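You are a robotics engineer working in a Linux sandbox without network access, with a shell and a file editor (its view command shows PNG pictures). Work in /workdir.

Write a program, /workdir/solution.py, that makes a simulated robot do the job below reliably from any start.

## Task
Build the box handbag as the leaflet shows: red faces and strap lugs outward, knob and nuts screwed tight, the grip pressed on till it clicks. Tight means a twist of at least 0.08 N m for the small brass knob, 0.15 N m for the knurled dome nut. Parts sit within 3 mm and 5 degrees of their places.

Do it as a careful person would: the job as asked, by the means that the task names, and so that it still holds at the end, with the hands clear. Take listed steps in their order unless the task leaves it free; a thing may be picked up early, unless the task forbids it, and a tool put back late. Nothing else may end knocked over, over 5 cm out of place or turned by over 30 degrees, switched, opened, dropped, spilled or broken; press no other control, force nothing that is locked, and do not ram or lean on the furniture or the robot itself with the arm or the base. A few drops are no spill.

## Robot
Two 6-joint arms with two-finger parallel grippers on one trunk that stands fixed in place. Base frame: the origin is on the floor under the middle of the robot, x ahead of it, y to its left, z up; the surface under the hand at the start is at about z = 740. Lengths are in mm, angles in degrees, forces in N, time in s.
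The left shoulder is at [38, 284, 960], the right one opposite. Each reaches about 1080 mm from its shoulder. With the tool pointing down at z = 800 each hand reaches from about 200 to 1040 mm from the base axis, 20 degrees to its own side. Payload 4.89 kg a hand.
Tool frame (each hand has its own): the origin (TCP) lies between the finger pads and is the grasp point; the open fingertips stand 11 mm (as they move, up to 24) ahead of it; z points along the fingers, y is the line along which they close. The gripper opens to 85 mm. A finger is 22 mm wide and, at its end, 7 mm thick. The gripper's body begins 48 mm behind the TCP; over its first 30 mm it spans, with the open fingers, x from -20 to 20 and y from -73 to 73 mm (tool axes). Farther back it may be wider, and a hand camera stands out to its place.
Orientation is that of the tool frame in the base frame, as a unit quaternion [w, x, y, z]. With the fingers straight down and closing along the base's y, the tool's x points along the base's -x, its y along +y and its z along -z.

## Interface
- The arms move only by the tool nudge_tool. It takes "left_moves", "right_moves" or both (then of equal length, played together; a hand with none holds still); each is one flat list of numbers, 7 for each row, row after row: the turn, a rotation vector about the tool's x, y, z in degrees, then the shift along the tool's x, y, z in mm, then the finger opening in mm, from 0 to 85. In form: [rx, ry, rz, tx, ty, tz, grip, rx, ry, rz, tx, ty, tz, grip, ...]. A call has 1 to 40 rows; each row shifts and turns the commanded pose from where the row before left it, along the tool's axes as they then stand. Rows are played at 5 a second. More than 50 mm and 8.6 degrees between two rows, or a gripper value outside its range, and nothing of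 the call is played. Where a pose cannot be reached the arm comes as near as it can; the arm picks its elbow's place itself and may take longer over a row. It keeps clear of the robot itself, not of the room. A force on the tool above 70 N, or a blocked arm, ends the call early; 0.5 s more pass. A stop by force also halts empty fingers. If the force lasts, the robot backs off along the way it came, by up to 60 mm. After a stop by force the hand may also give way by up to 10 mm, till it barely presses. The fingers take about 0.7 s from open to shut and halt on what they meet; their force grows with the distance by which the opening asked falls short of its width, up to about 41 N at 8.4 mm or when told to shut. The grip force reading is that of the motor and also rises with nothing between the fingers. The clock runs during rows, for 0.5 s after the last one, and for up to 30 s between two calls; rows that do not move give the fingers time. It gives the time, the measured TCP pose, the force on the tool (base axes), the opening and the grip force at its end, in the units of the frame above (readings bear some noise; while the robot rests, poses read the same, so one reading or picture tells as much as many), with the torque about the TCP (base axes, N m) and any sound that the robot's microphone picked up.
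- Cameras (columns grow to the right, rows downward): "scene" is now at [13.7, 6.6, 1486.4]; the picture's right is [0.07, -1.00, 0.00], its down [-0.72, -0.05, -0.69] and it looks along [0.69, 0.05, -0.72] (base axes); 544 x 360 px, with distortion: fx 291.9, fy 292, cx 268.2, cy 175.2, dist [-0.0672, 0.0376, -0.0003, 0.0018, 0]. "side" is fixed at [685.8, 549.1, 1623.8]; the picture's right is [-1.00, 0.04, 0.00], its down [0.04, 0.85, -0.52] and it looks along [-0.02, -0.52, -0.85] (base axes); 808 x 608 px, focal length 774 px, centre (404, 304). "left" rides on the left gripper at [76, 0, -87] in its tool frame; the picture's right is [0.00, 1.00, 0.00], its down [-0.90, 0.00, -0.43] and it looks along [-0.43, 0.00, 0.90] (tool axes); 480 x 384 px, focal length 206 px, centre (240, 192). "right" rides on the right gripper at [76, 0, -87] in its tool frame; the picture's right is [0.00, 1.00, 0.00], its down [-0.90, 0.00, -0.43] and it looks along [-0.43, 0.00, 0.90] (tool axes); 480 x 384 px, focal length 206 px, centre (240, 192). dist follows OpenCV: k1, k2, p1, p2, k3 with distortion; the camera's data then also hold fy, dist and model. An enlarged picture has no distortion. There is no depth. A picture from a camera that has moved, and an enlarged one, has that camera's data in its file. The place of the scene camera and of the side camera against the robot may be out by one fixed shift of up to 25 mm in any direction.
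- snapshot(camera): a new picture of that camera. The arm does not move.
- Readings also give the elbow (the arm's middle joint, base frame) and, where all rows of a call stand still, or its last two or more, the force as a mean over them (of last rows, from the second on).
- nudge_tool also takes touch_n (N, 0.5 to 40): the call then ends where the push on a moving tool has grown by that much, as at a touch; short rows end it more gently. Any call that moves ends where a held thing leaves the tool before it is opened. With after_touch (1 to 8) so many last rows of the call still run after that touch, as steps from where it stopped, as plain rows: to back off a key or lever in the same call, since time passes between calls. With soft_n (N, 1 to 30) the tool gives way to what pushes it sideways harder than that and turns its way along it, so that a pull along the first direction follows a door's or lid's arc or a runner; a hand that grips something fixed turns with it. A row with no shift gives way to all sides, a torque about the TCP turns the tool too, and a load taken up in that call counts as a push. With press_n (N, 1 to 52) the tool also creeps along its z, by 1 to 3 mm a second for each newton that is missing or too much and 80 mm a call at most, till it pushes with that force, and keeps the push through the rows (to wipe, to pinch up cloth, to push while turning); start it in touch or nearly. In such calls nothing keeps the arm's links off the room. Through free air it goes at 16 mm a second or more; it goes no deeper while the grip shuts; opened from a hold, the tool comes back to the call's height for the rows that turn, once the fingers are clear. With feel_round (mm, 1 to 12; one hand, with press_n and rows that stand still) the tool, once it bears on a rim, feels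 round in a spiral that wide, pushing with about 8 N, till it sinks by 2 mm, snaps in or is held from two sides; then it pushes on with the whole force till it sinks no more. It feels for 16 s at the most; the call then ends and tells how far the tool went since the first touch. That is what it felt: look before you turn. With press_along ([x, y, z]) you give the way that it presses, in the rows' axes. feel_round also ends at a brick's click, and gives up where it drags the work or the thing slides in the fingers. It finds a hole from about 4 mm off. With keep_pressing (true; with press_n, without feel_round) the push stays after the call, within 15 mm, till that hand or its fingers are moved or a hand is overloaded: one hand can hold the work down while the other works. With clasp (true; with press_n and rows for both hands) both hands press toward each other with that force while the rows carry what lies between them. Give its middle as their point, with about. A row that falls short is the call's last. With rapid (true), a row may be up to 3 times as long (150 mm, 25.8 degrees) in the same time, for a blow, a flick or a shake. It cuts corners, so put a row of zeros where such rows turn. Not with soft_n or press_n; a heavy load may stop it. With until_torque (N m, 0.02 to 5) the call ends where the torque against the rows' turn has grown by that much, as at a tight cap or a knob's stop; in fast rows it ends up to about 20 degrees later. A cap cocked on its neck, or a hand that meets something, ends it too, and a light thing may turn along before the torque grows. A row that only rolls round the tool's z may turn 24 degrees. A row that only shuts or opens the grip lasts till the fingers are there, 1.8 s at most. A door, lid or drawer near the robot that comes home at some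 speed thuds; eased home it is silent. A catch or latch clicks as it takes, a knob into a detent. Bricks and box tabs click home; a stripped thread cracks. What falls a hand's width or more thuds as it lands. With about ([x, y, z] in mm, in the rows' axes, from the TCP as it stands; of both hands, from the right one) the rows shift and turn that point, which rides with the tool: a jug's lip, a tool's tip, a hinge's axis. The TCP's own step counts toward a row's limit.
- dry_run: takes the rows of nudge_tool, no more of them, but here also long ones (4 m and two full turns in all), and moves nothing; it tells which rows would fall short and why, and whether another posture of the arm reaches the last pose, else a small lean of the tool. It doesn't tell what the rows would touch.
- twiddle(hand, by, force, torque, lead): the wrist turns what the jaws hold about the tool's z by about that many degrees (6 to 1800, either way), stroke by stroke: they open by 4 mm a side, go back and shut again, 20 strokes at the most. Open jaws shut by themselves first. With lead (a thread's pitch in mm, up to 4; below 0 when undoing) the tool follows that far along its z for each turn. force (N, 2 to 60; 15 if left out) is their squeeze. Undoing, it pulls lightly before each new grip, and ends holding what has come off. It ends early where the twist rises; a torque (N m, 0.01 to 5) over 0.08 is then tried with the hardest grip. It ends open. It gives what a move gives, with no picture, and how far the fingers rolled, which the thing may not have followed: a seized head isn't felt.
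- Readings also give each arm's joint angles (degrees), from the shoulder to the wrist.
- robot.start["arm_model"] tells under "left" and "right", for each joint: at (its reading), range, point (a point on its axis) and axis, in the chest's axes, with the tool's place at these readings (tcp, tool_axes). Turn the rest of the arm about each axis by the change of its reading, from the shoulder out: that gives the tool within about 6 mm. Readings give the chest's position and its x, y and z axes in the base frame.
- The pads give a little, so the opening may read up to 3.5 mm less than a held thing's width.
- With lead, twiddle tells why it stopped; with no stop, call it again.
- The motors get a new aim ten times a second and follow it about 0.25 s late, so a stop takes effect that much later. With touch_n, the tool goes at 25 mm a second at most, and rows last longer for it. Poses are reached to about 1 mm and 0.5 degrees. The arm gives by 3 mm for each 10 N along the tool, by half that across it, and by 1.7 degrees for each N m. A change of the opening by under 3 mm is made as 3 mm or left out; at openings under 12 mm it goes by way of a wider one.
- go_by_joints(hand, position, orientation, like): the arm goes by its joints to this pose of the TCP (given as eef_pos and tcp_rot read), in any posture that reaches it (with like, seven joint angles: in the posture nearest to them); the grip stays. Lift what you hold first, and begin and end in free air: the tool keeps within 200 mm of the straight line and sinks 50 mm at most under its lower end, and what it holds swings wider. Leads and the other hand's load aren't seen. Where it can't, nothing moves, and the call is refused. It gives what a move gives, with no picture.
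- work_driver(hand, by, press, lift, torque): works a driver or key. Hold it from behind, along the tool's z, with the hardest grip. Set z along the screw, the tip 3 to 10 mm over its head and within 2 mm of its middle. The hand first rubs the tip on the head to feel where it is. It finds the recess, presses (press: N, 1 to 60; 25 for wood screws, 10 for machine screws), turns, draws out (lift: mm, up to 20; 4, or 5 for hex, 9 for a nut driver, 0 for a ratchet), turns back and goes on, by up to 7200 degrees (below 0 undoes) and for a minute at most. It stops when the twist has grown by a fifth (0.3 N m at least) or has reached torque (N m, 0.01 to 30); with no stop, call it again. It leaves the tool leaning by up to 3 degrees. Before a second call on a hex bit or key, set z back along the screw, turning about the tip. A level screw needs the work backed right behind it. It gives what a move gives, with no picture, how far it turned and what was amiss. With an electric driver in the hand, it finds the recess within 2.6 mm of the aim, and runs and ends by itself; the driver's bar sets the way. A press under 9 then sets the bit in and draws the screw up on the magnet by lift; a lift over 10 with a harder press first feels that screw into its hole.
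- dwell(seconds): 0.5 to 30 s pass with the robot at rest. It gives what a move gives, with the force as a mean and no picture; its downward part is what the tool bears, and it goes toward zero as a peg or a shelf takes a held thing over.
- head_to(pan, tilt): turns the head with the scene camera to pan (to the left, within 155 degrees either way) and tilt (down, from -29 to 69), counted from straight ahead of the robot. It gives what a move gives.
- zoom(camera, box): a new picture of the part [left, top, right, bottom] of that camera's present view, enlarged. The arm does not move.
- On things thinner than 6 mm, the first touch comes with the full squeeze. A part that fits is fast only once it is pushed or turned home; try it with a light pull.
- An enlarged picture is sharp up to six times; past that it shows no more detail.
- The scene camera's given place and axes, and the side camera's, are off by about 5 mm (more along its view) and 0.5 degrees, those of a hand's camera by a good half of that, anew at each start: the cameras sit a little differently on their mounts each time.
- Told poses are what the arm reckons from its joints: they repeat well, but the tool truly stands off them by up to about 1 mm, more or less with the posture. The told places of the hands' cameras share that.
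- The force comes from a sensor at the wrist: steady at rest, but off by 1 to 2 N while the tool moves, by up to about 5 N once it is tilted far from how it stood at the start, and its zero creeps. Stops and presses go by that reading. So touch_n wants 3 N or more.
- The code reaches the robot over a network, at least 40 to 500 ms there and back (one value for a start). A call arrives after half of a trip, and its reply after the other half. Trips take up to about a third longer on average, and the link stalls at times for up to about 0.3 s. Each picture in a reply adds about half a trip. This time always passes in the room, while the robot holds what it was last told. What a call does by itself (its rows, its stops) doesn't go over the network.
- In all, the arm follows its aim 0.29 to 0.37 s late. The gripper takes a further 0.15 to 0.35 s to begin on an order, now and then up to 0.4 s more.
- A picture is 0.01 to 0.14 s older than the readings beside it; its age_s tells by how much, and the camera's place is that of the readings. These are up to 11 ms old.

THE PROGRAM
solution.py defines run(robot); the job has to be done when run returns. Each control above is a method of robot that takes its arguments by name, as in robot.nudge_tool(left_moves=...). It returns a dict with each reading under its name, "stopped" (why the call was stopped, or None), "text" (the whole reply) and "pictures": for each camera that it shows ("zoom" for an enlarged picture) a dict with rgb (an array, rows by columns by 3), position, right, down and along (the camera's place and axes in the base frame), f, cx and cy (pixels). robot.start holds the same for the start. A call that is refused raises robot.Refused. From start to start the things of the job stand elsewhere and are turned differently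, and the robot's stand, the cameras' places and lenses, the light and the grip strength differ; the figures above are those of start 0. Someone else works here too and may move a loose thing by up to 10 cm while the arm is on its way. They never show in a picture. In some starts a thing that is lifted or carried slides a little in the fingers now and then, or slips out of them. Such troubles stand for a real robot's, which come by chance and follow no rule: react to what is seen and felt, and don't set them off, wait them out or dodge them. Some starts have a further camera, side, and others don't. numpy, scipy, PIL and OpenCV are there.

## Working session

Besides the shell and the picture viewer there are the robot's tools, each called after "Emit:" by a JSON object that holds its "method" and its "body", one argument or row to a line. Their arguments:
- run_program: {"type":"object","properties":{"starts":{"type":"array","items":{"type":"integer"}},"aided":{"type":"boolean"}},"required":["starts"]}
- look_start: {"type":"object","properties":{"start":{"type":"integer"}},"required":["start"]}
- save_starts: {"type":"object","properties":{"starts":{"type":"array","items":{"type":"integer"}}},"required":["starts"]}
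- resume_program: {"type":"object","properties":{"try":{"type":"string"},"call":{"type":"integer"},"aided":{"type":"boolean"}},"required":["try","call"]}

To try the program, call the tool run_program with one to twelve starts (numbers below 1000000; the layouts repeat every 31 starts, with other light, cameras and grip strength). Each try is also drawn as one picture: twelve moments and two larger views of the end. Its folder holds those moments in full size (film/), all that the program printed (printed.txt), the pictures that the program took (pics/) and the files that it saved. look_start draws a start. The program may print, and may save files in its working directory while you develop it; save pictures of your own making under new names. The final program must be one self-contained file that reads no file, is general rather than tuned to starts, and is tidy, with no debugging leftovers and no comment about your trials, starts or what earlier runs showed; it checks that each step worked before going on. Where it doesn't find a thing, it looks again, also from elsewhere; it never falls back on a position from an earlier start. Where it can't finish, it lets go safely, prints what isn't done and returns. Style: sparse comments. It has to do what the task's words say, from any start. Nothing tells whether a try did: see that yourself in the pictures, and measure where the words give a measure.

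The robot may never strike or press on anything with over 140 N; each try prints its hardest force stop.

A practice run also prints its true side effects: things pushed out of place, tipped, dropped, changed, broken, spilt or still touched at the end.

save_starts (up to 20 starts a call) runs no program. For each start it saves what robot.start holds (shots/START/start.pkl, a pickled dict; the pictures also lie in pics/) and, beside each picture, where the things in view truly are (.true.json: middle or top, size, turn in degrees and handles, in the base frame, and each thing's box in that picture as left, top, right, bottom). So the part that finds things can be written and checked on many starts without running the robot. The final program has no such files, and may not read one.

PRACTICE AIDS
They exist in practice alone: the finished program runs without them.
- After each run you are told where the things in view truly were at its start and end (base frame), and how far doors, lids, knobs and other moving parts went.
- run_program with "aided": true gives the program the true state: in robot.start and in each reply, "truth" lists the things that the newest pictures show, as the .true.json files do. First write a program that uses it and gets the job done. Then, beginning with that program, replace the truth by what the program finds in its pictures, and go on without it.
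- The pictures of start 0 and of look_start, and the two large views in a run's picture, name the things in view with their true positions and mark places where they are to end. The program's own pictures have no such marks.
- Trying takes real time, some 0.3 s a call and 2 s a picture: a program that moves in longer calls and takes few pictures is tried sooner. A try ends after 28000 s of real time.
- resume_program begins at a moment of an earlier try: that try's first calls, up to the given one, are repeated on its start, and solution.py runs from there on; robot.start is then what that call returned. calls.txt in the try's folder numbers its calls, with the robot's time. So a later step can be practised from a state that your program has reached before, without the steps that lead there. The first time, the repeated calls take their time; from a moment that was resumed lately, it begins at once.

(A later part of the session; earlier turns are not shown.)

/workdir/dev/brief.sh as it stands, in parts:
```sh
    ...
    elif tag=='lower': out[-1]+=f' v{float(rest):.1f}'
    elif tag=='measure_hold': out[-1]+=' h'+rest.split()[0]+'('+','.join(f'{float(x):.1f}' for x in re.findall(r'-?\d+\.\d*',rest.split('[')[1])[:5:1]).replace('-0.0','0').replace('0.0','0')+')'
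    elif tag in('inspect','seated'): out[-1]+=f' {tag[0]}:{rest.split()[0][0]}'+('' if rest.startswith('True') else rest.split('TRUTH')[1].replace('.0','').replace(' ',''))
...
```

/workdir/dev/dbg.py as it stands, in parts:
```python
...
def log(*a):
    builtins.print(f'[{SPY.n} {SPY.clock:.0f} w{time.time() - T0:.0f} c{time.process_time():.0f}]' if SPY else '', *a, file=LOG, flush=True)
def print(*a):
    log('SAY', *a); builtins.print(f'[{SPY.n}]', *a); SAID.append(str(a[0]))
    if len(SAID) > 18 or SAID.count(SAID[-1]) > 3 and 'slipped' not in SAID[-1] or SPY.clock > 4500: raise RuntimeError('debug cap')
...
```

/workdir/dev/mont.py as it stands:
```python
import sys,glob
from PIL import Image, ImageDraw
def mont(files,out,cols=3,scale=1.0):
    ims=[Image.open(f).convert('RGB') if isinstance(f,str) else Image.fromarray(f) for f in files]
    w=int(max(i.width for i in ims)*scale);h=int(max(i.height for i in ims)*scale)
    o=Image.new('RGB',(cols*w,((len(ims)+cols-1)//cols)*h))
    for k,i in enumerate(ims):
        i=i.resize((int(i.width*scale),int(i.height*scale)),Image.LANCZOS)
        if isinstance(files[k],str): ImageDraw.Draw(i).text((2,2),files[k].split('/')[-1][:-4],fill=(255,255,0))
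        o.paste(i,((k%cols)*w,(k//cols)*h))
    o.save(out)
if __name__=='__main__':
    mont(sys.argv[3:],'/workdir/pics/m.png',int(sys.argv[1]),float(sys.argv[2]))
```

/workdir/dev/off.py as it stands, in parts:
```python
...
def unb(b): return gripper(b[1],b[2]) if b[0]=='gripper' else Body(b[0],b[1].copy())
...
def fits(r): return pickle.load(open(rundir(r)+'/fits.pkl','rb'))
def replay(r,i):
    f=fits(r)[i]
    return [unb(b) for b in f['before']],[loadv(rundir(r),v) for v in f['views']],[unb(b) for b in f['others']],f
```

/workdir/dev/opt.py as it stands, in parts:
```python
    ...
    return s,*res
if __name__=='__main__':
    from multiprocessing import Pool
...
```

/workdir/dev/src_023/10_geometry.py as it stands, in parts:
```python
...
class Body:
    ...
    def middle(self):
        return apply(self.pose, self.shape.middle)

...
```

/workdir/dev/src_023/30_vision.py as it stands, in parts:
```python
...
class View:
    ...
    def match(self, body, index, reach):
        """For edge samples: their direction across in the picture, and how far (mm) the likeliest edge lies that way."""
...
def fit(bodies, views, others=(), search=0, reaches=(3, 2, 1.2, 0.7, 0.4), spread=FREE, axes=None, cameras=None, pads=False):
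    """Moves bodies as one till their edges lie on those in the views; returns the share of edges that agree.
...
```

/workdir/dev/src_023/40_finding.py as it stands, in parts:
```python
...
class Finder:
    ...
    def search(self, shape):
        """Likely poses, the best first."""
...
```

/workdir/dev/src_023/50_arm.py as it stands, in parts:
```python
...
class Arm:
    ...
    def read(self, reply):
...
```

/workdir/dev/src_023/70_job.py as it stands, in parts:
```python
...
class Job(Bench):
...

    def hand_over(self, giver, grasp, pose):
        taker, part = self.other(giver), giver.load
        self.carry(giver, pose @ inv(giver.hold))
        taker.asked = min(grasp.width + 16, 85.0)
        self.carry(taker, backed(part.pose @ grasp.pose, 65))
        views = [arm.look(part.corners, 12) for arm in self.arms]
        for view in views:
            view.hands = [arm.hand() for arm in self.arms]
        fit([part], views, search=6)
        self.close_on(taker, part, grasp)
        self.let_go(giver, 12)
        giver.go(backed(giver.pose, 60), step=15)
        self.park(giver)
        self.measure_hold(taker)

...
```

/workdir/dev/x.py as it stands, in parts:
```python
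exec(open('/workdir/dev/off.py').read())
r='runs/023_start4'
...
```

```bash
cd /workdir; for s in 11 14 18 16; do echo == $s; grep -h "verify base\|seated \(True\|False\)\|sight" runs/023_start$s/log.txt | sed 's/w[0-9]* c[0-9]*//' | cut -c1-170 | tail -22; done
```

```text
== 11
[335 786 ] FIT160 sight tips 0.86 moved [-0.09  0.83  0.    0.   -0.    0.  ] mid [669.79   0.69 880.5 ] tilt 0
[358 825 ] FIT165 verify base 0.82 moved [ 0.32  0.35 -0.   -0.    0.    0.03] mid [670.2    0.22 816.5 ] tilt 0
[359 825 ] seated True TRUTH [([671.0, 99.0, 857.0], 89.0, 0), ([550.0, -81.0, 759.0], -90.0, 0)]
[372 854 ] FIT177 sight tips 0.89 moved [-0.03  0.17  0.   -0.   -0.   -0.  ] mid [670.16   0.38 880.5 ] tilt 0
[388 880 ] FIT182 verify base 0.74 moved [-0.6  -0.33  0.   -0.    0.    0.11] mid [669.6   -0.11 816.5 ] tilt 0
[389 880 ] seated True TRUTH [([671.0, 99.0, 857.0], 89.0, 0), ([669.0, -99.0, 857.0], -90.0, 6)]
[415 945 ] FIT204 sight tips 0.73 moved [ 0.06 -0.24  0.    0.   -0.   -0.  ] mid [669.66  -0.35 880.5 ] tilt 0
[428 965 ] FIT209 verify base 0.78 moved [ 0.6   0.39  0.    0.    0.   -0.12] mid [670.2    0.27 816.5 ] tilt 0
[429 965 ] seated True TRUTH [([815.0, 282.0, 745.0], -157.0, 180), ([670.0, 88.0, 864.0], 90.0, 0)]
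[444 1001 ] FIT229 sight tips 0.9 moved [-0.55 -0.28 -0.    0.   -0.   -0.  ] mid [669.66  -0.01 880.5 ] tilt 0
[457 1021 ] FIT234 verify base 0.78 moved [ 0.12 -0.14  0.   -0.   -0.    0.02] mid [670.32   0.13 816.5 ] tilt 0
[458 1021 ] seated True TRUTH [([668.0, -88.0, 864.0], 112.0, 180), ([670.0, 88.0, 864.0], 90.0, 0)]
[577 1245 ] FIT256 sight tips 0.79 moved [-0.56 -0.08  0.   -0.    0.   -0.  ] mid [669.76   0.06 880.5 ] tilt 0
[588 1265 ] FIT261 verify base 0.72 moved [-0.55  0.13  0.   -0.    0.    0.06] mid [669.77   0.27 816.5 ] tilt 0
[589 1265 ] seated True TRUTH [([670.0, 1.0, 899.0], 89.0, 0)]
[628 1346 ] FIT291 sight tips 0.89 moved [ 0.04 -0.21  0.    0.   -0.   -0.  ] mid [669.81   0.06 880.5 ] tilt 0
[704 1629 ] FIT296 verify base 0.67 moved [-0.66  3.98 -0.   -0.    0.   -0.19] mid [669.11   4.25 816.5 ] tilt 0
[705 1629 ] seated True TRUTH [([670.0, 89.0, 882.0], 156.0, 0), ([630.0, -209.0, 758.0], -161.0, 0)]
[718 1657 ] FIT310 sight tips 0.84 moved [ 0.77 -3.83  0.   -0.    0.    0.  ] mid [669.87   0.42 880.5 ] tilt 0
[794 1939 ] FIT315 verify base 0.0 moved [ 0.  0.  0. -0.  0. -0.] mid [669.11   4.25 816.5 ] tilt 0
[794 1939 ] FIT316 verify base 0.47 moved [ 1.37 -1.8  -0.    0.    0.    0.76] mid [670.48   2.45 816.5 ] tilt 0
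[795 1939 ] seated False TRUTH [([671.0, 88.0, 882.0], 156.0, 0), ([670.0, -88.0, 882.0], -113.0, 0)]
== 14
[746 1405 ] FIT222 verify base 0.82 moved [ 0.07  0.4   0.   -0.   -0.   -0.05] mid [619.93 -99.41 816.5 ] tilt 0
[747 1405 ] seated True TRUTH [([620.0, -1.0, 857.0], 91.0, 0), ([621.0, -198.0, 857.0], -89.0, 0)]
[762 1436 ] FIT242 sight tips 0.77 moved [ 0.08 -0.37 -0.   -0.   -0.   -0.  ] mid [620.01 -99.78 880.5 ] tilt 0
[775 1454 ] FIT247 verify base 0.81 moved [ 0.07 -0.05 -0.    0.   -0.    0.05] mid [620.   -99.46 816.5 ] tilt 0
[776 1454 ] seated True TRUTH [([620.0, -12.0, 864.0], 55.0, 0), ([384.0, -257.0, 745.0], -63.0, 0)]
[787 1477 ] FIT261 sight tips 0.76 moved [-0.09 -0.13 -0.    0.   -0.   -0.  ] mid [619.91 -99.59 880.5 ] tilt 0
[800 1495 ] FIT266 verify base 0.79 moved [-0.02 -0.14 -0.   -0.   -0.   -0.05] mid [619.97 -99.6  816.5 ] tilt 0
[801 1495 ] seated True TRUTH [([620.0, -12.0, 864.0], 55.0, 0), ([621.0, -188.0, 864.0], -138.0, 0)]
[934 1707 ] FIT291 sight tips 0.88 moved [ 1.6  -0.24  0.    0.    0.   -0.  ] mid [621.58 -99.84 880.5 ] tilt 0
[947 1728 ] FIT296 verify base 0.69 moved [ 1.35 -0.06  0.    0.   -0.    0.08] mid [621.33 -99.66 816.5 ] tilt 0
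[948 1728 ] seated True TRUTH [([621.0, -100.0, 899.0], 90.0, 0)]
[959 1755 ] FIT310 sight tips 0.8 moved [ 0.83 -0.34  0.    0.    0.   -0.  ] mid [ 622.16 -100.    880.5 ] tilt 0
[1035 2021 ] FIT315 verify base 0.84 moved [-1.14  0.1   0.   -0.   -0.   -0.3 ] mid [620.19 -99.56 816.5 ] tilt 0
[1036 2021 ] seated True TRUTH [([414.0, 159.0, 758.0], 3.0, 0), ([620.0, -11.0, 882.0], 32.0, 0)]
[1075 2101 ] FIT329 sight tips 0.9 moved [ 2.48  0.35  0.   -0.   -0.    0.  ] mid [622.67 -99.21 880.5 ] tilt 0
[1151 2366 ] FIT334 verify base 0.0 moved [-0.  0.  0. -0.  0. -0.] mid [620.19 -99.56 816.5 ] tilt 0
[1151 2366 ] FIT335 verify base 0.58 moved [ 2.28 -0.17  0.   -0.   -0.    0.31] mid [622.47 -99.73 816.5 ] tilt 0
[1152 2366 ] seated True TRUTH [([621.0, -188.0, 882.0], 142.0, 0), ([621.0, -12.0, 882.0], 33.0, 0)]
[1193 2444 ] FIT347 sight handle 0.61 moved [-2.91  0.27  0.   -0.    0.    0.  ] mid [620.27 -99.85 899.1 ] tilt 0
[1207 2466 ] FIT352 verify base 0.0 moved [ 0.  0.  0. -0.  0.  0.] mid [622.47 -99.73 816.5 ] tilt 0
[1207 2466 ] FIT353 verify base 0.48 moved [-2.3   0.63 -0.   -0.   -0.    0.6 ] mid [620.17 -99.1  816.5 ] tilt 0
[1208 2466 ] seated False TRUTH [([620.0, -100.0, 927.0], 91.0, 0)]
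== 18
[386 758 ] FIT182 verify base 0.83 moved [ 0.42 -1.21  0.   -0.   -0.    0.23] mid [671.46  -1.23 816.5 ] tilt 0
[387 758 ] seated True TRUTH [([671.0, 98.0, 857.0], 90.0, 8), ([670.0, -99.0, 857.0], -90.0, 0)]
[399 785 ] FIT196 sight tips 0.9 moved [-0.38  0.72  0.    0.   -0.    0.  ] mid [671.09  -0.51 880.5 ] tilt 0
[412 802 ] FIT201 verify base 0.76 moved [-0.16  1.15  0.    0.   -0.   -0.27] mid [671.3   -0.09 816.5 ] tilt 0
[413 802 ] seated True TRUTH [([671.0, 88.0, 864.0], -111.0, 0), ([583.0, -331.0, 754.0], 128.0, 0)]
[426 828 ] FIT215 sight tips 0.75 moved [ 0.48 -1.03 -0.    0.   -0.    0.  ] mid [671.78  -1.12 880.5 ] tilt 0
[439 845 ] FIT220 verify base 0.77 moved [ 0.17 -1.27  0.   -0.   -0.    0.26] mid [671.47  -1.36 816.5 ] tilt 0
[440 845 ] seated True TRUTH [([671.0, 88.0, 864.0], -111.0, 0), ([670.0, -89.0, 864.0], 157.0, 0)]
[553 1000 ] FIT240 sight tips 0.73 moved [ 0.21  0.35  0.   -0.    0.    0.  ] mid [671.67  -1.01 880.5 ] tilt 0
[564 1017 ] FIT245 verify base 0.7 moved [-0.11  0.19  0.    0.   -0.    0.05] mid [671.36  -1.17 816.5 ] tilt 0
[565 1017 ] seated True TRUTH [([671.0, 0.0, 899.0], -90.0, 0)]
[613 1107 ] FIT287 sight tips 0.75 moved [-0.05  0.62  0.    0.   -0.    0.  ] mid [671.31  -0.56 880.5 ] tilt 0
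[689 1367 ] FIT292 verify base 0.84 moved [-0.05  1.33  0.   -0.   -0.   -0.01] mid [671.31   0.16 816.5 ] tilt 0
[690 1367 ] seated True TRUTH [([670.0, 88.0, 882.0], -4.0, 0), ([626.0, -175.0, 758.0], 143.0, 0)]
[702 1392 ] FIT306 sight tips 0.72 moved [ 0.23 -0.81  0.   -0.    0.    0.  ] mid [671.54  -0.65 880.5 ] tilt 0
[781 1659 ] FIT311 verify base 0.0 moved [-0.  0.  0. -0. -0.  0.] mid [671.31   0.16 816.5 ] tilt 0
[781 1659 ] FIT312 verify base 0.53 moved [ 0.53 -1.79  0.   -0.   -0.    0.36] mid [671.84  -1.63 816.5 ] tilt 0
[782 1659 ] seated False TRUTH [([671.0, 87.0, 882.0], -4.0, 0), ([671.0, -89.0, 882.0], 123.0, 0)]
[836 1730 ] FIT328 sight handle 0.78 moved [-0.37 -0.24  0.    0.   -0.    0.  ] mid [670.91   0.42 899.1 ] tilt 0
[851 1752 ] FIT333 verify base 0.0 moved [-0.  0.  0. -0. -0.  0.] mid [671.31   0.16 816.5 ] tilt 0
[851 1752 ] FIT334 verify base 0.61 moved [ 0.64 -0.43  0.   -0.   -0.    0.26] mid [671.95  -0.28 816.5 ] tilt 0
[852 1752 ] seated True TRUTH [([671.0, 0.0, 927.0], -90.0, 0)]
== 16
[662 1484 ] seated True TRUTH [([549.0, -86.0, 745.0], 5.0, 0), ([771.0, 87.0, 864.0], 76.0, 0)]
[687 1539 ] FIT259 sight tips 0.68 moved [ 0.3  0.2  0.   0.  -0.   0. ] mid [770.54  -0.51 880.5 ] tilt 0
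[701 1562 ] FIT264 verify base 0.71 moved [ 0.18 -0.5   0.    0.   -0.    0.09] mid [770.41  -1.21 816.5 ] tilt 0
[702 1562 ] seated True TRUTH [([769.0, -89.0, 864.0], -29.0, 0), ([771.0, 87.0, 864.0], 76.0, 0)]
[714 1594 ] FIT274 sight tips 0.71 moved [ 0.25  0.17  0.   -0.   -0.    0.  ] mid [770.66  -1.04 880.5 ] tilt 0
[725 1615 ] FIT279 verify base 0.72 moved [ 0.04  0.18  0.   -0.    0.    0.  ] mid [770.45  -1.03 816.5 ] tilt 0
[726 1615 ] seated True TRUTH [([771.0, -1.0, 900.0], 90.0, 1)]
[738 1648 ] FIT293 sight tips 0.74 moved [ 0.87  0.28  0.   -0.   -0.   -0.  ] mid [771.32  -0.75 880.5 ] tilt 0
[814 1936 ] FIT298 verify base 0.85 moved [-0.08  0.99  0.   -0.   -0.   -0.06] mid [770.37  -0.04 816.5 ] tilt 0
[815 1936 ] seated True TRUTH [([771.0, 88.0, 882.0], 140.0, 0), ([871.0, -228.0, 758.0], -155.0, 0)]
[855 2024 ] FIT312 sight tips 0.58 moved [ 2.29 -3.6  -0.    0.    0.    0.  ] mid [772.66  -3.64 880.5 ] tilt 0
[886 2097 ] FIT317 sight tips 0.6 moved [ 2.38 -3.63 -0.    0.   -0.    0.  ] mid [772.75  -3.67 880.5 ] tilt 0
[917 2170 ] FIT322 sight tips 0.72 moved [-0.33  0.2   0.   -0.    0.   -0.  ] mid [770.04   0.17 880.5 ] tilt 0
[996 2469 ] FIT327 verify base 0.0 moved [-0. -0.  0. -0.  0. -0.] mid [770.37  -0.04 816.5 ] tilt 0
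[996 2469 ] FIT328 verify base 0.55 moved [ 0.56 -0.57  0.    0.   -0.   -0.2 ] mid [770.93  -0.6  816.5 ] tilt 0
[997 2469 ] seated True TRUTH [([771.0, 87.0, 882.0], 141.0, 0), ([770.0, -89.0, 882.0], -132.0, 0)]
[1037 2560 ] FIT340 sight handle 0.58 moved [ 0.85 -0.27 -0.   -0.   -0.   -0.  ] mid [771.77  -1.05 899.1 ] tilt 0
[1172 2821 ] FIT367 sight handle 0.59 moved [ 1.73 -0.75 -0.   -0.    0.   -0.  ] mid [772.65  -1.52 899.1 ] tilt 0
[1312 3130 ] FIT402 sight handle 0.65 moved [ 0.58  0.83  0.   -0.    0.    0.  ] mid [771.51   0.05 899.1 ] tilt 0
[1327 3159 ] FIT407 verify base 0.0 moved [-0. -0.  0. -0.  0. -0.] mid [770.37  -0.04 816.5 ] tilt 0
[1327 3159 ] FIT408 verify base 0.42 moved [ 1.   -0.68 -0.   -0.   -0.    0.7 ] mid [771.37  -0.71 816.5 ] tilt 0
[1328 3159 ] seated True TRUTH [([771.0, -1.0, 927.0], -90.0, 0)]
```

```bash
cd /workdir; awk -F'[][ ]' '$2>=106 && $2<=216' runs/023_start5/log.txt | sed 's/ w[0-9]* c[0-9]*//; s/stopped in row.*/STOP/' | cut -c1-200 | grep -v "FIT.* inspect" | grep -B1 "lower\|FIT\|hold\|TRUTH" | grep -v "^--" | head -130
```

```text
[106 184] FIT22 from_afar base 0.92 moved [-0. -0.  0.  0. -0.  0.] mid [769.85   0.58 816.5 ] tilt 0
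[106 184] FIT23 seated end 0.87 moved [ 0.21  0.78  0.11  0.03 -0.1  -0.11] mid [770.1   89.46 806.11] tilt 0
[106 184] FIT24 seated end 0.87 moved [ 0.21  0.77 -3.92 -0.01 -0.08 -0.1 ] mid [770.1   89.45 806.08] tilt 0
[106 184] FIT25 seated end 0.86 moved [ 0.19  0.73 -7.8   0.01 -0.08 -0.09] mid [770.08  89.41 806.2 ] tilt 0
[106 184] seated True TRUTH [([619.0, 339.0, 790.0], -21.0, 0), ([770.0, 89.0, 806.0], 90.0, 0)]
[106 184] FIT26 verify end 0.86 moved [ 0.21  0.78  0.   -0.   -0.   -0.11] mid [770.1   89.46 806.  ] tilt 0
[106 184] FIT27 verify end 0.86 moved [ 0.  0.  0. -0. -0. -0.] mid [770.1   89.46 806.  ] tilt 0
[110 197]   nudge l 5  [616.7, 338.8, 892.8] F [-0.3, -0.6, 0.1] T [0.09, -0.04, 0.03] w 36.4 j -116.3 
[111 197] inspect True TRUTH [([619.0, 339.0, 790.0], -21.0, 0), ([770.0, 89.0, 806.0], 90.0, 0)]
[114 204]   nudge l 3  [618.1, 338.5, 829.7] F [-0.6, -0.3, 0.5] T [-0.01, -0.08, 0.01] w 20.0 j -116.0 
[115 204] FIT32 measure_hold end 0.77 moved [ 2.26  0.19  0.    0.38  0.   -0.18] mid [618.46 338.96 791.95] tilt 0
[115 204] measure_hold 0.77 hold [ 1.94  0.13  0.18  0.38  0.37 -0.18]
[117 211]   nudge l 21  [723.4, -87.3, 983.3] F [-0.7, 0.2, -0.8] T [-0.03, -0.09, -0.01] w 20.0 j -152.3 
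[118 211] FIT34 sight tips 0.88 moved [-0.96  0.43  0.   -0.   -0.   -0.  ] mid [768.88   1.01 880.5 ] tilt 0
[119 211] FIT35 from_afar tips 0.79 moved [ 0. -0. -0.  0. -0.  0.] mid [768.88   1.01 880.5 ] tilt 0
[120 211] FIT36 measure_hold end 0.69 moved [-0.22  0.01 -0.    0.02 -0.    0.  ] mid [723.2  -88.5  945.37] tilt 0
[120 211] FIT37 measure_hold end 0.76 moved [-0.   -0.03  0.   -0.   -0.    0.09] mid [723.2  -88.47 945.37] tilt 0
[120 211] measure_hold 0.76 hold [ 1.72  0.11  0.18  0.4   0.37 -0.1 ]
[123 219]   nudge l 11 {'touch_n': 6} [767.0, -86.7, 962.5] F [-0.2, 0.0, 0.9] T [0.01, -0.02, 0.02] w 20.0 j -153.2 STOP
[123 219] lower 118.31
[126 223]   nudge l 11 {'touch_n': 6} [766.9, -87.5, 962.4] F [-0.4, -0.5, 0.5] T [0.06, -0.09, 0.02] w 20.0 j -153.7 STOP
[126 223] lower 118.21
[129 228]   nudge l 10 {'touch_n': 6} [766.0, -85.8, 962.5] F [-0.2, -0.1, 0.1] T [0.02, -0.05, 0.02] w 20.0 j -153.3 STOP
[129 228] lower 118.31
[132 233]   nudge l 11 {'touch_n': 6} [768.2, -88.0, 962.5] F [-0.4, 0.1, 0.6] T [0.0, -0.08, 0.02] w 20.0 j -153.6 STOP
[132 233] lower 118.31
[135 237]   nudge l 10 {'touch_n': 6} [767.6, -85.1, 962.6] F [-0.3, -0.6, 0.7] T [0.09, -0.08, 0.01] w 20.0 j -153.8 STOP
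[135 237] lower 118.41
[138 243]   nudge l 11 {'touch_n': 6} [768.7, -86.4, 951.4] F [-0.2, -0.5, 0.7] T [0.07, -0.13, 0.01] w 20.0 j -153.3 STOP
[138 243] lower 107.21
[140 247]   nudge l 6 {'touch_n': 6} [766.3, -87.6, 951.4] F [0.5, 1.6, 0.3] T [0.18, -0.17, 0.02] w 20.0 j -153.5 STOP
[140 247] lower 107.21
[142 251]   nudge l 6 {'touch_n': 6} [765.5, -87.5, 951.8] F [0.6, 1.7, 0.2] T [0.17, -0.12, 0.01] w 20.0 j -153.6 STOP
[142 251] lower 107.61
[145 256]   nudge l 4  [722.7, -87.6, 983.7] F [0.3, -0.2, -0.9] T [0.05, 0.03, 0.02] w 20.0 j -152.2 
[146 256] FIT39 sight tips 0.87 moved [-1.69 -0.58  0.   -0.   -0.   -0.  ] mid [768.16  -0.   880.5 ] tilt 0
[147 256] FIT40 from_afar tips 0.73 moved [ 0. -0. -0. -0. -0.  0.] mid [768.16  -0.   880.5 ] tilt 0
[148 256] FIT41 measure_hold end 0.7 moved [ 0.05 -0.01 -0.    0.08  0.   -0.  ] mid [722.65 -88.65 945.4 ] tilt 0
[148 256] FIT42 measure_hold end 0.77 moved [-0.   -0.01  0.   -0.11 -0.    0.01] mid [722.65 -88.71 945.4 ] tilt 0
[148 256] measure_hold 0.77 hold [ 1.77  0.1   0.18  0.37  0.37 -0.08]
[151 263]   nudge l 11 {'touch_n': 6} [766.0, -87.9, 962.4] F [-0.4, -0.6, 1.0] T [0.05, -0.07, 0.03] w 20.0 j -153.0 STOP
[151 263] lower 118.21
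[154 269]   nudge l 11 {'touch_n': 6} [767.7, -87.8, 951.5] F [0.1, -0.1, 0.8] T [0.06, -0.1, 0.02] w 20.0 j -153.6 STOP
[154 269] lower 107.31
[156 273]   nudge l 5 {'touch_n': 6} [766.2, -89.1, 951.6] F [0.0, 1.8, 0.7] T [0.19, -0.22, 0.01] w 20.0 j -153.3 STOP
[156 273] lower 107.41
[158 276]   nudge l 6 {'touch_n': 6} [766.0, -89.8, 951.6] F [0.3, 1.9, 0.5] T [0.19, -0.13, 0.02] w 20.0 j -153.3 STOP
[158 276] lower 107.41
[160 280]   nudge l 6 {'touch_n': 6} [767.1, -87.5, 951.5] F [0.1, 0.3, 0.5] T [0.09, -0.19, 0.01] w 20.0 j -153.2 STOP
[160 280] lower 107.31
[162 284]   nudge l 6 {'touch_n': 6} [765.2, -89.1, 951.8] F [0.3, 2.0, 0.8] T [0.16, -0.14, 0.01] w 20.0 j -153.5 STOP
[162 284] lower 107.61
[164 288]   nudge l 6 {'touch_n': 6} [765.4, -89.9, 951.4] F [0.5, 2.0, 0.6] T [0.16, -0.11, 0.03] w 20.0 j -152.9 STOP
[164 288] lower 107.21
[166 291]   nudge l 6 {'touch_n': 6} [767.3, -87.5, 951.5] F [0.5, 0.7, 0.3] T [0.09, -0.11, 0.02] w 20.0 j -153.7 STOP
[166 291] lower 107.31
[169 296]   nudge l 4  [722.3, -87.0, 983.3] F [0.0, -0.1, -0.7] T [0.01, 0.02, 0.01] w 20.0 j -151.8 
[170 296] FIT44 sight tips 0.86 moved [-1.75 -1.04  0.   -0.   -0.   -0.  ] mid [768.09  -0.46 880.5 ] tilt 0
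[171 296] FIT45 from_afar tips 0.72 moved [ 0. -0. -0. -0. -0.  0.] mid [768.09  -0.46 880.5 ] tilt 0
[172 296] FIT46 measure_hold end 0.73 moved [-0.12  0.01 -0.    0.14  0.    0.04] mid [722.51 -88.81 945.32] tilt 0
[172 296] FIT47 measure_hold end 0.79 moved [-0.   -0.   -0.   -0.14 -0.   -0.06] mid [722.51 -88.9  945.32] tilt 1
[172 296] measure_hold 0.79 hold [ 1.65  0.1   0.18  0.37  0.37 -0.1 ]
[175 303]   nudge l 11 {'touch_n': 6} [766.1, -88.7, 962.4] F [-0.3, -0.2, 0.8] T [0.0, -0.07, 0.03] w 20.0 j -153.5 STOP
[175 303] lower 118.22
[178 309]   nudge l 11 {'touch_n': 6} [767.5, -87.2, 951.2] F [-0.3, -0.4, 1.3] T [0.04, -0.1, 0.03] w 20.0 j -153.1 STOP
[178 309] lower 107.02
[180 313]   nudge l 5 {'touch_n': 6} [768.3, -87.8, 951.0] F [0.1, 0.7, -0.1] T [0.14, -0.1, 0.01] w 20.0 j -153.6 STOP
[180 313] lower 106.82
[182 317]   nudge l 5 {'touch_n': 6} [766.4, -90.2, 951.3] F [0.4, 1.9, 0.6] T [0.19, -0.1, 0.02] w 20.0 j -153.2 STOP
[182 317] lower 107.12
[184 320]   nudge l 5 {'touch_n': 6} [766.4, -90.6, 951.3] F [0.6, 1.7, 0.7] T [0.21, -0.11, 0.03] w 20.0 j -153.3 STOP
[184 320] lower 107.12
[186 324]   nudge l 5 {'touch_n': 6} [767.3, -89.1, 951.2] F [0.0, 1.8, 0.2] T [0.21, -0.09, 0.02] w 20.0 j -153.4 STOP
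[186 324] lower 107.02
[188 327]   nudge l 6 {'touch_n': 6} [766.8, -90.5, 951.4] F [0.2, 1.9, 0.6] T [0.18, -0.15, 0.01] w 20.0 j -153.3 STOP
[188 327] lower 107.22
[190 331]   nudge l 6 {'touch_n': 6} [767.3, -88.0, 951.3] F [0.7, 0.7, 0.1] T [0.15, -0.15, 0.01] w 20.0 j -153.5 STOP
[190 331] lower 107.12
[193 336]   nudge l 4  [723.2, -87.2, 983.1] F [0.2, -0.1, -0.8] T [0.03, 0.04, 0.02] w 20.0 j -152.1 
[194 336] FIT49 sight tips 0.84 moved [-1.89 -1.06  0.   -0.   -0.   -0.  ] mid [767.95  -0.48 880.5 ] tilt 0
[195 336] FIT50 from_afar tips 0.7 moved [ 0. -0. -0. -0. -0.  0.] mid [767.95  -0.48 880.5 ] tilt 0
[196 336] FIT51 measure_hold end 0.73 moved [ 0.02  0.01 -0.    0.14  0.    0.07] mid [723.33 -88.43 945.01] tilt 0
[196 336] FIT52 measure_hold end 0.8 moved [-0.   -0.    0.   -0.13 -0.   -0.05] mid [723.33 -88.51 945.01] tilt 0
[196 336] measure_hold 0.8 hold [ 1.68  0.12  0.18  0.38  0.37 -0.07]
[199 343]   nudge l 11 {'touch_n': 6} [765.6, -88.6, 962.3] F [-0.6, -0.3, 1.3] T [0.04, -0.12, 0.0] w 20.0 j -153.3 STOP
[199 343] lower 118.12
[202 349]   nudge l 10 {'touch_n': 6} [767.8, -87.7, 951.2] F [0.3, 1.5, 1.4] T [0.15, -0.09, 0.03] w 20.0 j -153.5 STOP
[202 349] lower 107.02
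[204 352]   nudge l 5 {'touch_n': 6} [768.1, -88.8, 951.3] F [-0.4, 2.0, 0.8] T [0.16, -0.09, 0.01] w 20.0 j -153.3 STOP
[204 352] lower 107.12
[206 356]   nudge l 6 {'touch_n': 6} [766.4, -90.4, 951.3] F [0.3, 1.7, 0.8] T [0.2, -0.12, 0.01] w 20.0 j -153.2 STOP
[206 356] lower 107.12
[208 360]   nudge l 5 {'touch_n': 6} [766.2, -91.0, 951.2] F [-0.1, 1.7, 0.9] T [0.24, -0.14, 0.01] w 20.0 j -153.2 STOP
[208 360] lower 107.02
[210 363]   nudge l 5 {'touch_n': 6} [766.6, -87.6, 951.4] F [-0.1, -0.4, 0.8] T [0.11, -0.13, 0.03] w 20.0 j -153.5 STOP
[210 363] lower 107.22
[212 367]   nudge l 6 {'touch_n': 6} [766.7, -87.1, 951.4] F [0.5, 0.3, 1.0] T [0.05, -0.09, 0.02] w 20.0 j -153.4 STOP
[212 367] lower 107.22
[214 371]   nudge l 5 {'touch_n': 6} [767.2, -89.4, 951.3] F [0.1, 2.1, 0.1] T [0.16, -0.06, 0.02] w 20.0 j -153.2 STOP
[214 371] lower 107.12
```

```bash
cd /workdir; export OMP_NUM_THREADS=1 OPENBLAS_NUM_THREADS=1; nproc; cat > dev/zt.py <<'E'
exec(open('/workdir/dev/off.py').read())
import re
from multiprocessing import Pool
def one(r):
    F=fits(r); L=open(r+'/log.txt').read().split('\n'); out=[]
    cur=None
    for l in L:
        m=re.match(r'\[(\d+) [^\]]*\] (\S+) ?(.*)',l)
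        if not m: continue
        n,tag,rest=m.groups()
        if tag=='DO' and rest.startswith('take'): cur=dict(arm=rest.split()[1],kind=rest.split()[2],ins=[],low=[],hold=[],mount=False,n=int(n),pos=[]); out.append(cur)
        if cur is None: continue
        if tag.startswith('FIT') and rest.startswith('inspect'): cur['ins'].append(int(tag[3:]))
        if tag=='DO' and rest.startswith('mount'): cur['mount']=True
        if tag=='DO' and rest.startswith('hand_over'): cur['ins']=[]
        if tag=='nudge': last=np.array([float(x) for x in re.search(r'\[([^\]]*)\] F',rest).group(1).split(',')])
        if tag=='lower': cur['low'].append(float(rest)); cur['pos'].append(last)
        if tag=='measure_hold': cur['hold'].append([float(x) for x in re.findall(r'-?\d+\.\d*',rest.split('[')[1])])
    res=[]
    for c in out:
        if not(c['mount'] and c['low'] and c['ins']): continue
        i=max(c['ins'],key=lambda i:F[i]['agree']+0.08*(i==c['ins'][0]))
        B,V,O,f=replay(r,i); b=unb(f['after'][0]); V=[v for v in V if v.camera!='scene']
        z0=b.middle.copy()
        a=fit([b],V,O,reaches=(2,1.2,0.7,0.4,0.3),spread=(3,3,3,0,0,2))
        d=b.middle-z0
        res.append((r[5:],c['n'],c['arm'][0],c['kind'],len(V),round(a,2),d.round(2),z0.round(),c['hold'][-1][0],c['hold'][-1][2],c['low'],(c['pos'][-1]-c['pos'][0])[:2].round(1)))
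    return res
if __name__=='__main__':
    with Pool(4) as p: R=sum(p.map(one,sorted(glob.glob('runs/023_*'))),[])
    pickle.dump(R,open('dev/zt.pkl','wb'))
    for x in R:
        if x[3] in('end','lug','collar','rim','handle','top'): print(*x[:6],'dz',x[6][2],'at',x[7][:2],'hx',x[8],'hz',x[9],'v',np.round(x[10][:1]+x[10][-2:],1),len(x[10]),x[11])
E
time python3 dev/zt.py
```

```text
1multiprocessing.pool.RemoteTraceback: 
"""
Traceback (most recent call last):
  File "/workdir/dev/zt.py", line 17, in one
    if tag=='lower': cur['low'].append(float(rest)); cur['pos'].append(last)
                                                                       ^^^^
UnboundLocalError: cannot access local variable 'last' where it is not associated with a value
"""

The above exception was the direct cause of the following exception:

Traceback (most recent call last):
  File "/workdir/dev/zt.py", line 30, in <module>
    with Pool(4) as p: R=sum(p.map(one,sorted(glob.glob('runs/023_*'))),[])
                             ~~~~~^^^^^^^^^^^^^^^^^^^^^^^^^^^^^^^^^^^^^
UnboundLocalError: cannot access local variable 'last' where it is not associated with a value

real	0m1.058s
user	0m0.900s
sys	0m0.208s
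```

```bash
cd /workdir; export OMP_NUM_THREADS=1 OPENBLAS_NUM_THREADS=1; sed -i "s/\] (\\\\S+) ?(.\*)'/\] +(\\\\S+) ?(.*)'/; s/with Pool(4) as p: R=sum(p.map(/if 1: R=sum(map(/" dev/zt.py; grep -n "re.match" dev/zt.py; time python3 dev/zt.py
```

```text
8:        m=re.match(r'\[(\d+) [^\]]*\] +(\S+) ?(.*)',l)
023_start11 81 l end 2 0.78 dz -0.08 at [745.  21.] hx -0.21 hz 0.41 v [0.2 0.2] 1 [0. 0.]
023_start11 106 l end 2 0.79 dz 1.49 at [473. 209.] hx 0.22 hz 0.11 v [-0.3 -0.3] 1 [0. 0.]
023_start11 210 r rim 2 0.85 dz 0.0 at [ 802. -311.] hx -0.28 hz -0.27 v [0.4 0.4] 1 [0. 0.]
023_start11 236 r top 2 0.95 dz 0.38 at [ 650. -250.] hx 0.1 hz 0.37 v [-1.1 -1.1] 1 [0. 0.]
023_start11 323 l lug 2 0.78 dz 0.21 at [550.  81.] hx 0.29 hz 0.1 v [15.2 15.3 -0.4] 6 [0.2 0.2]
023_start11 359 r lug 2 0.74 dz -0.24 at [550. -81.] hx -0.48 hz 0.0 v [15.  15.  -0.5] 2 [-0.3 -1. ]
023_start11 403 l collar 2 0.84 dz 0.24 at [571. 179.] hx 0.25 hz -0.28 v [0. 0.] 1 [0. 0.]
023_start11 433 l collar 2 0.82 dz 0.84 at [815. 282.] hx -0.02 hz 0.02 v [0.2 0.2] 1 [0. 0.]
023_start11 566 r handle 2 0.75 dz 0.17 at [ 575. -208.] hx -0.08 hz 0.41 v [0.1 0.1] 1 [0. 0.]
023_start12 78 r end 2 0.84 dz 0.33 at [382. -55.] hx -0.32 hz 0.01 v [0. 0.] 1 [0. 0.]
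023_start12 103 l end 2 0.85 dz 0.89 at [469. 299.] hx -0.85 hz -0.09 v [104.2 104.2  -0.1] 2 [-1.   1.2]
023_start12 211 r rim 2 0.89 dz -0.0 at [ 688. -250.] hx 0.27 hz 0.92 v [23.8 23.8  0.4] 2 [0.9 0.1]
023_start12 340 r top 2 0.9 dz 0.98 at [713. -51.] hx 0.07 hz 1.16 v [-1.2 -1.2] 1 [0. 0.]
023_start12 426 l lug 2 0.77 dz -0.28 at [450.  31.] hx -0.55 hz -0.1 v [25.3 25.3 -0.3] 2 [-0.8 -0.2]
023_start12 455 r lug 2 0.78 dz 0.67 at [ 450. -131.] hx -0.44 hz -0.1 v [-0.4 -0.4] 1 [0. 0.]
023_start12 482 l collar 2 0.87 dz 0.24 at [391.  26.] hx -0.59 hz 0.12 v [-0.3 -0.3] 1 [0. 0.]
023_start12 508 r collar 2 0.89 dz 0.44 at [ 386. -224.] hx -0.73 hz -0.18 v [-0.3 -0.3] 1 [0. 0.]
023_start12 535 r handle 2 0.76 dz 1.01 at [ 390. -334.] hx 0.06 hz 0.31 v [-0.2 -0.2] 1 [0. 0.]
023_start14 78 l end 2 0.84 dz 1.18 at [551.  37.] hx -1.68 hz -0.29 v [0. 0.] 1 [0. 0.]
023_start14 247 r end 2 0.78 dz 0.48 at [551. -83.] hx -0.67 hz 0.11 v [-0.1 -0.1] 1 [0. 0.]
023_start14 432 r rim 2 0.87 dz -0.21 at [ 721. -140.] hx -0.33 hz 1.01 v [0.5 0.5] 1 [0. 0.]
023_start14 692 r lug 2 0.76 dz 0.3 at [500. -19.] hx 0.08 hz -0.4 v [-0.2 -0.2] 1 [0. 0.]
023_start14 717 r lug 2 0.8 dz -0.33 at [ 500. -183.] hx -0.23 hz 0.4 v [15.2 15.4 -0.4] 3 [ 0.3 -0.7]
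023_start14 751 r collar 2 0.89 dz 0.06 at [731. -23.] hx 0.06 hz -0.08 v [0.1 0.1] 1 [0. 0.]
023_start14 776 r collar 2 0.82 dz 0.26 at [ 384. -257.] hx -0.37 hz 0.12 v [-0.1 -0.1] 1 [0. 0.]
023_start14 923 l handle 2 0.76 dz 1.27 at [490. 139.] hx -0.45 hz 0.01 v [-0.3 -0.3] 1 [0. 0.]
023_start15 160 l end 2 0.82 dz 0.99 at [470. 240.] hx -0.77 hz 0.01 v [-0.2 -0.2] 1 [0. 0.]
023_start15 185 l end 2 0.86 dz 1.19 at [374. 273.] hx -0.01 hz 0.11 v [0.1 0.1] 1 [0. 0.]
023_start15 288 r rim 2 0.81 dz 0.0 at [ 702. -128.] hx -0.53 hz 0.51 v [-0.7 -0.7] 1 [0. 0.]
023_start15 314 r top 2 0.91 dz 0.88 at [ 551. -269.] hx 0.01 hz 0.36 v [-0.7 -0.7] 1 [0. 0.]
023_start15 386 l lug 2 0.76 dz 0.52 at [450.  81.] hx -0.35 hz 0.2 v [15.1 15.1 -0.3] 5 [-0.3  0.9]
023_start15 420 r lug 2 0.79 dz 0.04 at [450. -81.] hx 0.07 hz -0.1 v [-0.1 -0.1] 1 [0. 0.]
023_start15 493 l collar 2 0.89 dz 0.62 at [686. 210.] hx -0.63 hz -0.08 v [-0. -0.] 1 [0. 0.]
023_start15 518 r collar 2 0.85 dz 1.38 at [ 338. -183.] hx -0.03 hz -0.08 v [-0.1 -0.1] 1 [0. 0.]
023_start15 545 r handle 2 0.81 dz 0.16 at [ 475. -260.] hx -0.02 hz -0.79 v [0.5 0.5] 1 [0. 0.]
023_start16 78 l end 2 0.86 dz 0.34 at [608. 261.] hx -0.73 hz -0.09 v [0. 0.] 1 [0. 0.]
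023_start16 133 l end 2 0.81 dz 0.36 at [642. 210.] hx -0.87 hz -0.19 v [116.7 105.6   0. ] 5 [-2.  -0.1]
023_start16 310 l rim 2 0.85 dz 0.35 at [766. 427.] hx -2.89 hz 2.18 v [21.9 34.7 34.7] 32 [1.1 4.3]
023_start16 457 l rim 2 0.92 dz 0.24 at [642. 509.] hx -1.34 hz 3.43 v [35.  14.9 -0.3] 8 [-1.8 -0.7]
023_start16 499 r top 2 0.85 dz 0.82 at [ 725. -306.] hx 0.49 hz 0.36 v [-0.4 -0.4] 1 [0. 0.]
023_start16 573 l lug 2 0.8 dz 0.58 at [651.  81.] hx -1.08 hz 0.4 v [26.1 15.4 -0.4] 6 [-0.4  2.1]
023_start16 609 r lug 2 0.86 dz 0.62 at [650. -81.] hx -0.37 hz 0.1 v [0. 0.] 1 [0. 0.]
023_start16 636 r collar 2 0.83 dz 0.97 at [564. -48.] hx -0.58 hz 0.52 v [-0.2 -0.2] 1 [0. 0.]
023_start16 676 r collar 2 0.83 dz 0.85 at [ 610. -150.] hx -0.52 hz 0.32 v [-0.2 -0.2] 1 [0. 0.]
023_start16 702 r handle 2 0.77 dz 0.42 at [ 613. -296.] hx -0.04 hz 0.21 v [1. 1.] 1 [0. 0.]
023_start18 81 r end 2 0.79 dz 0.87 at [737. -29.] hx 0.06 hz 0.21 v [105.  105.7   0.2] 4 [ 0.5 -0.3]
023_start18 113 l end 2 0.73 dz -0.02 at [526. 238.] hx -1.04 hz 0.11 v [-0.1 -0.1] 1 [0. 0.]
023_start18 218 r rim 2 0.9 dz -0.24 at [ 741. -250.] hx 0.44 hz -0.17 v [22.8 22.8  0.4] 2 [-0.9  0.2]
023_start18 246 r top 2 0.85 dz 0.98 at [ 652. -359.] hx -0.23 hz 0.56 v [-1. -1.] 1 [0. 0.]
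023_start18 332 l lug 2 0.78 dz 0.48 at [551.  82.] hx -0.36 hz 0.4 v [-0.7 -0.7] 1 [0. 0.]
023_start18 359 r lug 2 0.81 dz 0.49 at [551. -81.] hx -1.13 hz 0.1 v [-0.1 -0.1] 1 [0. 0.]
023_start18 387 l collar 2 0.88 dz 0.29 at [688. 364.] hx 0.28 hz 0.02 v [-0.6 -0.6] 1 [0. 0.]
023_start18 413 r collar 2 0.84 dz 0.64 at [ 584. -331.] hx 0.56 hz 0.12 v [0.1 0.1] 1 [0. 0.]
023_start18 542 r handle 2 0.76 dz -0.0 at [ 571. -210.] hx 0.2 hz 0.01 v [-0. -0.] 1 [0. 0.]
023_start4 96 l end 2 0.81 dz 0.68 at [598. 250.] hx -0.58 hz 0.01 v [105.1 105.3  -0.3] 4 [0.4 0. ]
023_start4 143 r end 2 0.84 dz 0.71 at [ 540. -261.] hx 0.43 hz -0.09 v [0.1 0.1] 1 [0. 0.]
023_start4 248 r rim 2 0.88 dz -0.06 at [ 740. -300.] hx 0.08 hz 0.51 v [0. 0.] 1 [0. 0.]
023_start4 275 r top 2 0.92 dz 0.72 at [ 656. -322.] hx 0.0 hz 0.36 v [-0.7 -0.7] 1 [0. 0.]
023_start4 348 l lug 2 0.72 dz -0.04 at [549.  30.] hx -1.49 hz 0.7 v [15.5 15.4 -0.2] 5 [-0.4  0.2]
023_start4 382 r lug 2 0.71 dz 0.42 at [ 550. -131.] hx 0.22 hz 0.2 v [0. 0.] 1 [0. 0.]
023_start4 422 l collar 2 0.89 dz 0.82 at [540.  99.] hx -0.39 hz -0.28 v [-0.3 -0.3] 1 [0. 0.]
023_start4 460 r collar 2 0.9 dz 0.5 at [477. -42.] hx -0.4 hz 0.32 v [-0.1 -0.1] 1 [0. 0.]
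023_start4 485 r handle 2 0.74 dz 0.2 at [ 462. -171.] hx 0.46 hz 0.11 v [-0.2 -0.2] 1 [0. 0.]
023_start5 81 r end 2 0.85 dz 1.05 at [581. -98.] hx -0.61 hz -0.09 v [0.1 0.1] 1 [0. 0.]
023_start5 106 l end 2 0.84 dz 0.07 at [618. 338.] hx 1.68 hz 0.18 v [118.3 107.2 107.1] 32 [ 0.2 -2.7]
023_start5 261 r end 2 0.86 dz 1.07 at [608.  -2.] hx -0.87 hz 0.41 v [105.3 105.3  -0. ] 2 [-0.7  0. ]
023_start5 391 r rim 2 0.87 dz 1.39 at [ 700. -480.] hx 0.42 hz 0.81 v [26.1 26.1 -0.8] 2 [0.7 0.6]
023_start5 420 r top 2 0.91 dz 1.38 at [ 750. -251.] hx 0.08 hz -0.54 v [0.5 0.5] 1 [0. 0.]
023_start5 493 l lug 2 0.73 dz 0.95 at [649.  82.] hx -0.85 hz 0.0 v [15.3 15.2  0.1] 5 [0.6 1.1]
023_start5 527 r lug 2 0.79 dz 0.46 at [650. -82.] hx 0.33 hz 0.1 v [0.2 0.2] 1 [0. 0.]
023_start5 614 l collar 2 0.84 dz 0.01 at [638. 150.] hx 0.49 hz 0.41 v [24.9 24.6  2.4] 16 [0.2 3.5]
023_start5 689 r collar 2 0.8 dz 0.8 at [ 586. -186.] hx -1.35 hz 0.02 v [-0.4 -0.4] 1 [0. 0.]
023_start5 716 r handle 2 0.78 dz 0.36 at [ 611. -325.] hx 0.1 hz -0.29 v [0. 0.] 1 [0. 0.]
023_start7 136 r end 2 0.86 dz 0.99 at [465. -15.] hx 0.18 hz -0.29 v [105.8 105.6   0.2] 3 [-0.5 -0.2]
023_start7 165 l end 2 0.78 dz 0.22 at [500. 169.] hx 0.95 hz 0.41 v [105.6 105.6   0.1] 6 [ 0.7 -0.1]
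023_start7 334 r rim 2 0.9 dz -0.0 at [ 759. -422.] hx 0.52 hz 0.87 v [0.2 0.2] 1 [0. 0.]
023_start7 361 r top 2 0.92 dz 0.97 at [ 649. -350.] hx 0.48 hz 0.16 v [-0.5 -0.5] 1 [0. 0.]
023_start9 81 l end 2 0.85 dz 0.91 at [594. 266.] hx -0.13 hz 0.41 v [-0.2 -0.2] 1 [0. 0.]
023_start9 106 l end 2 0.83 dz 0.85 at [464. 232.] hx 0.67 hz 3.25 v [0.7 0.7] 1 [0. 0.]
real	0m16.256s
user	0m15.514s
sys	0m0.524s
```

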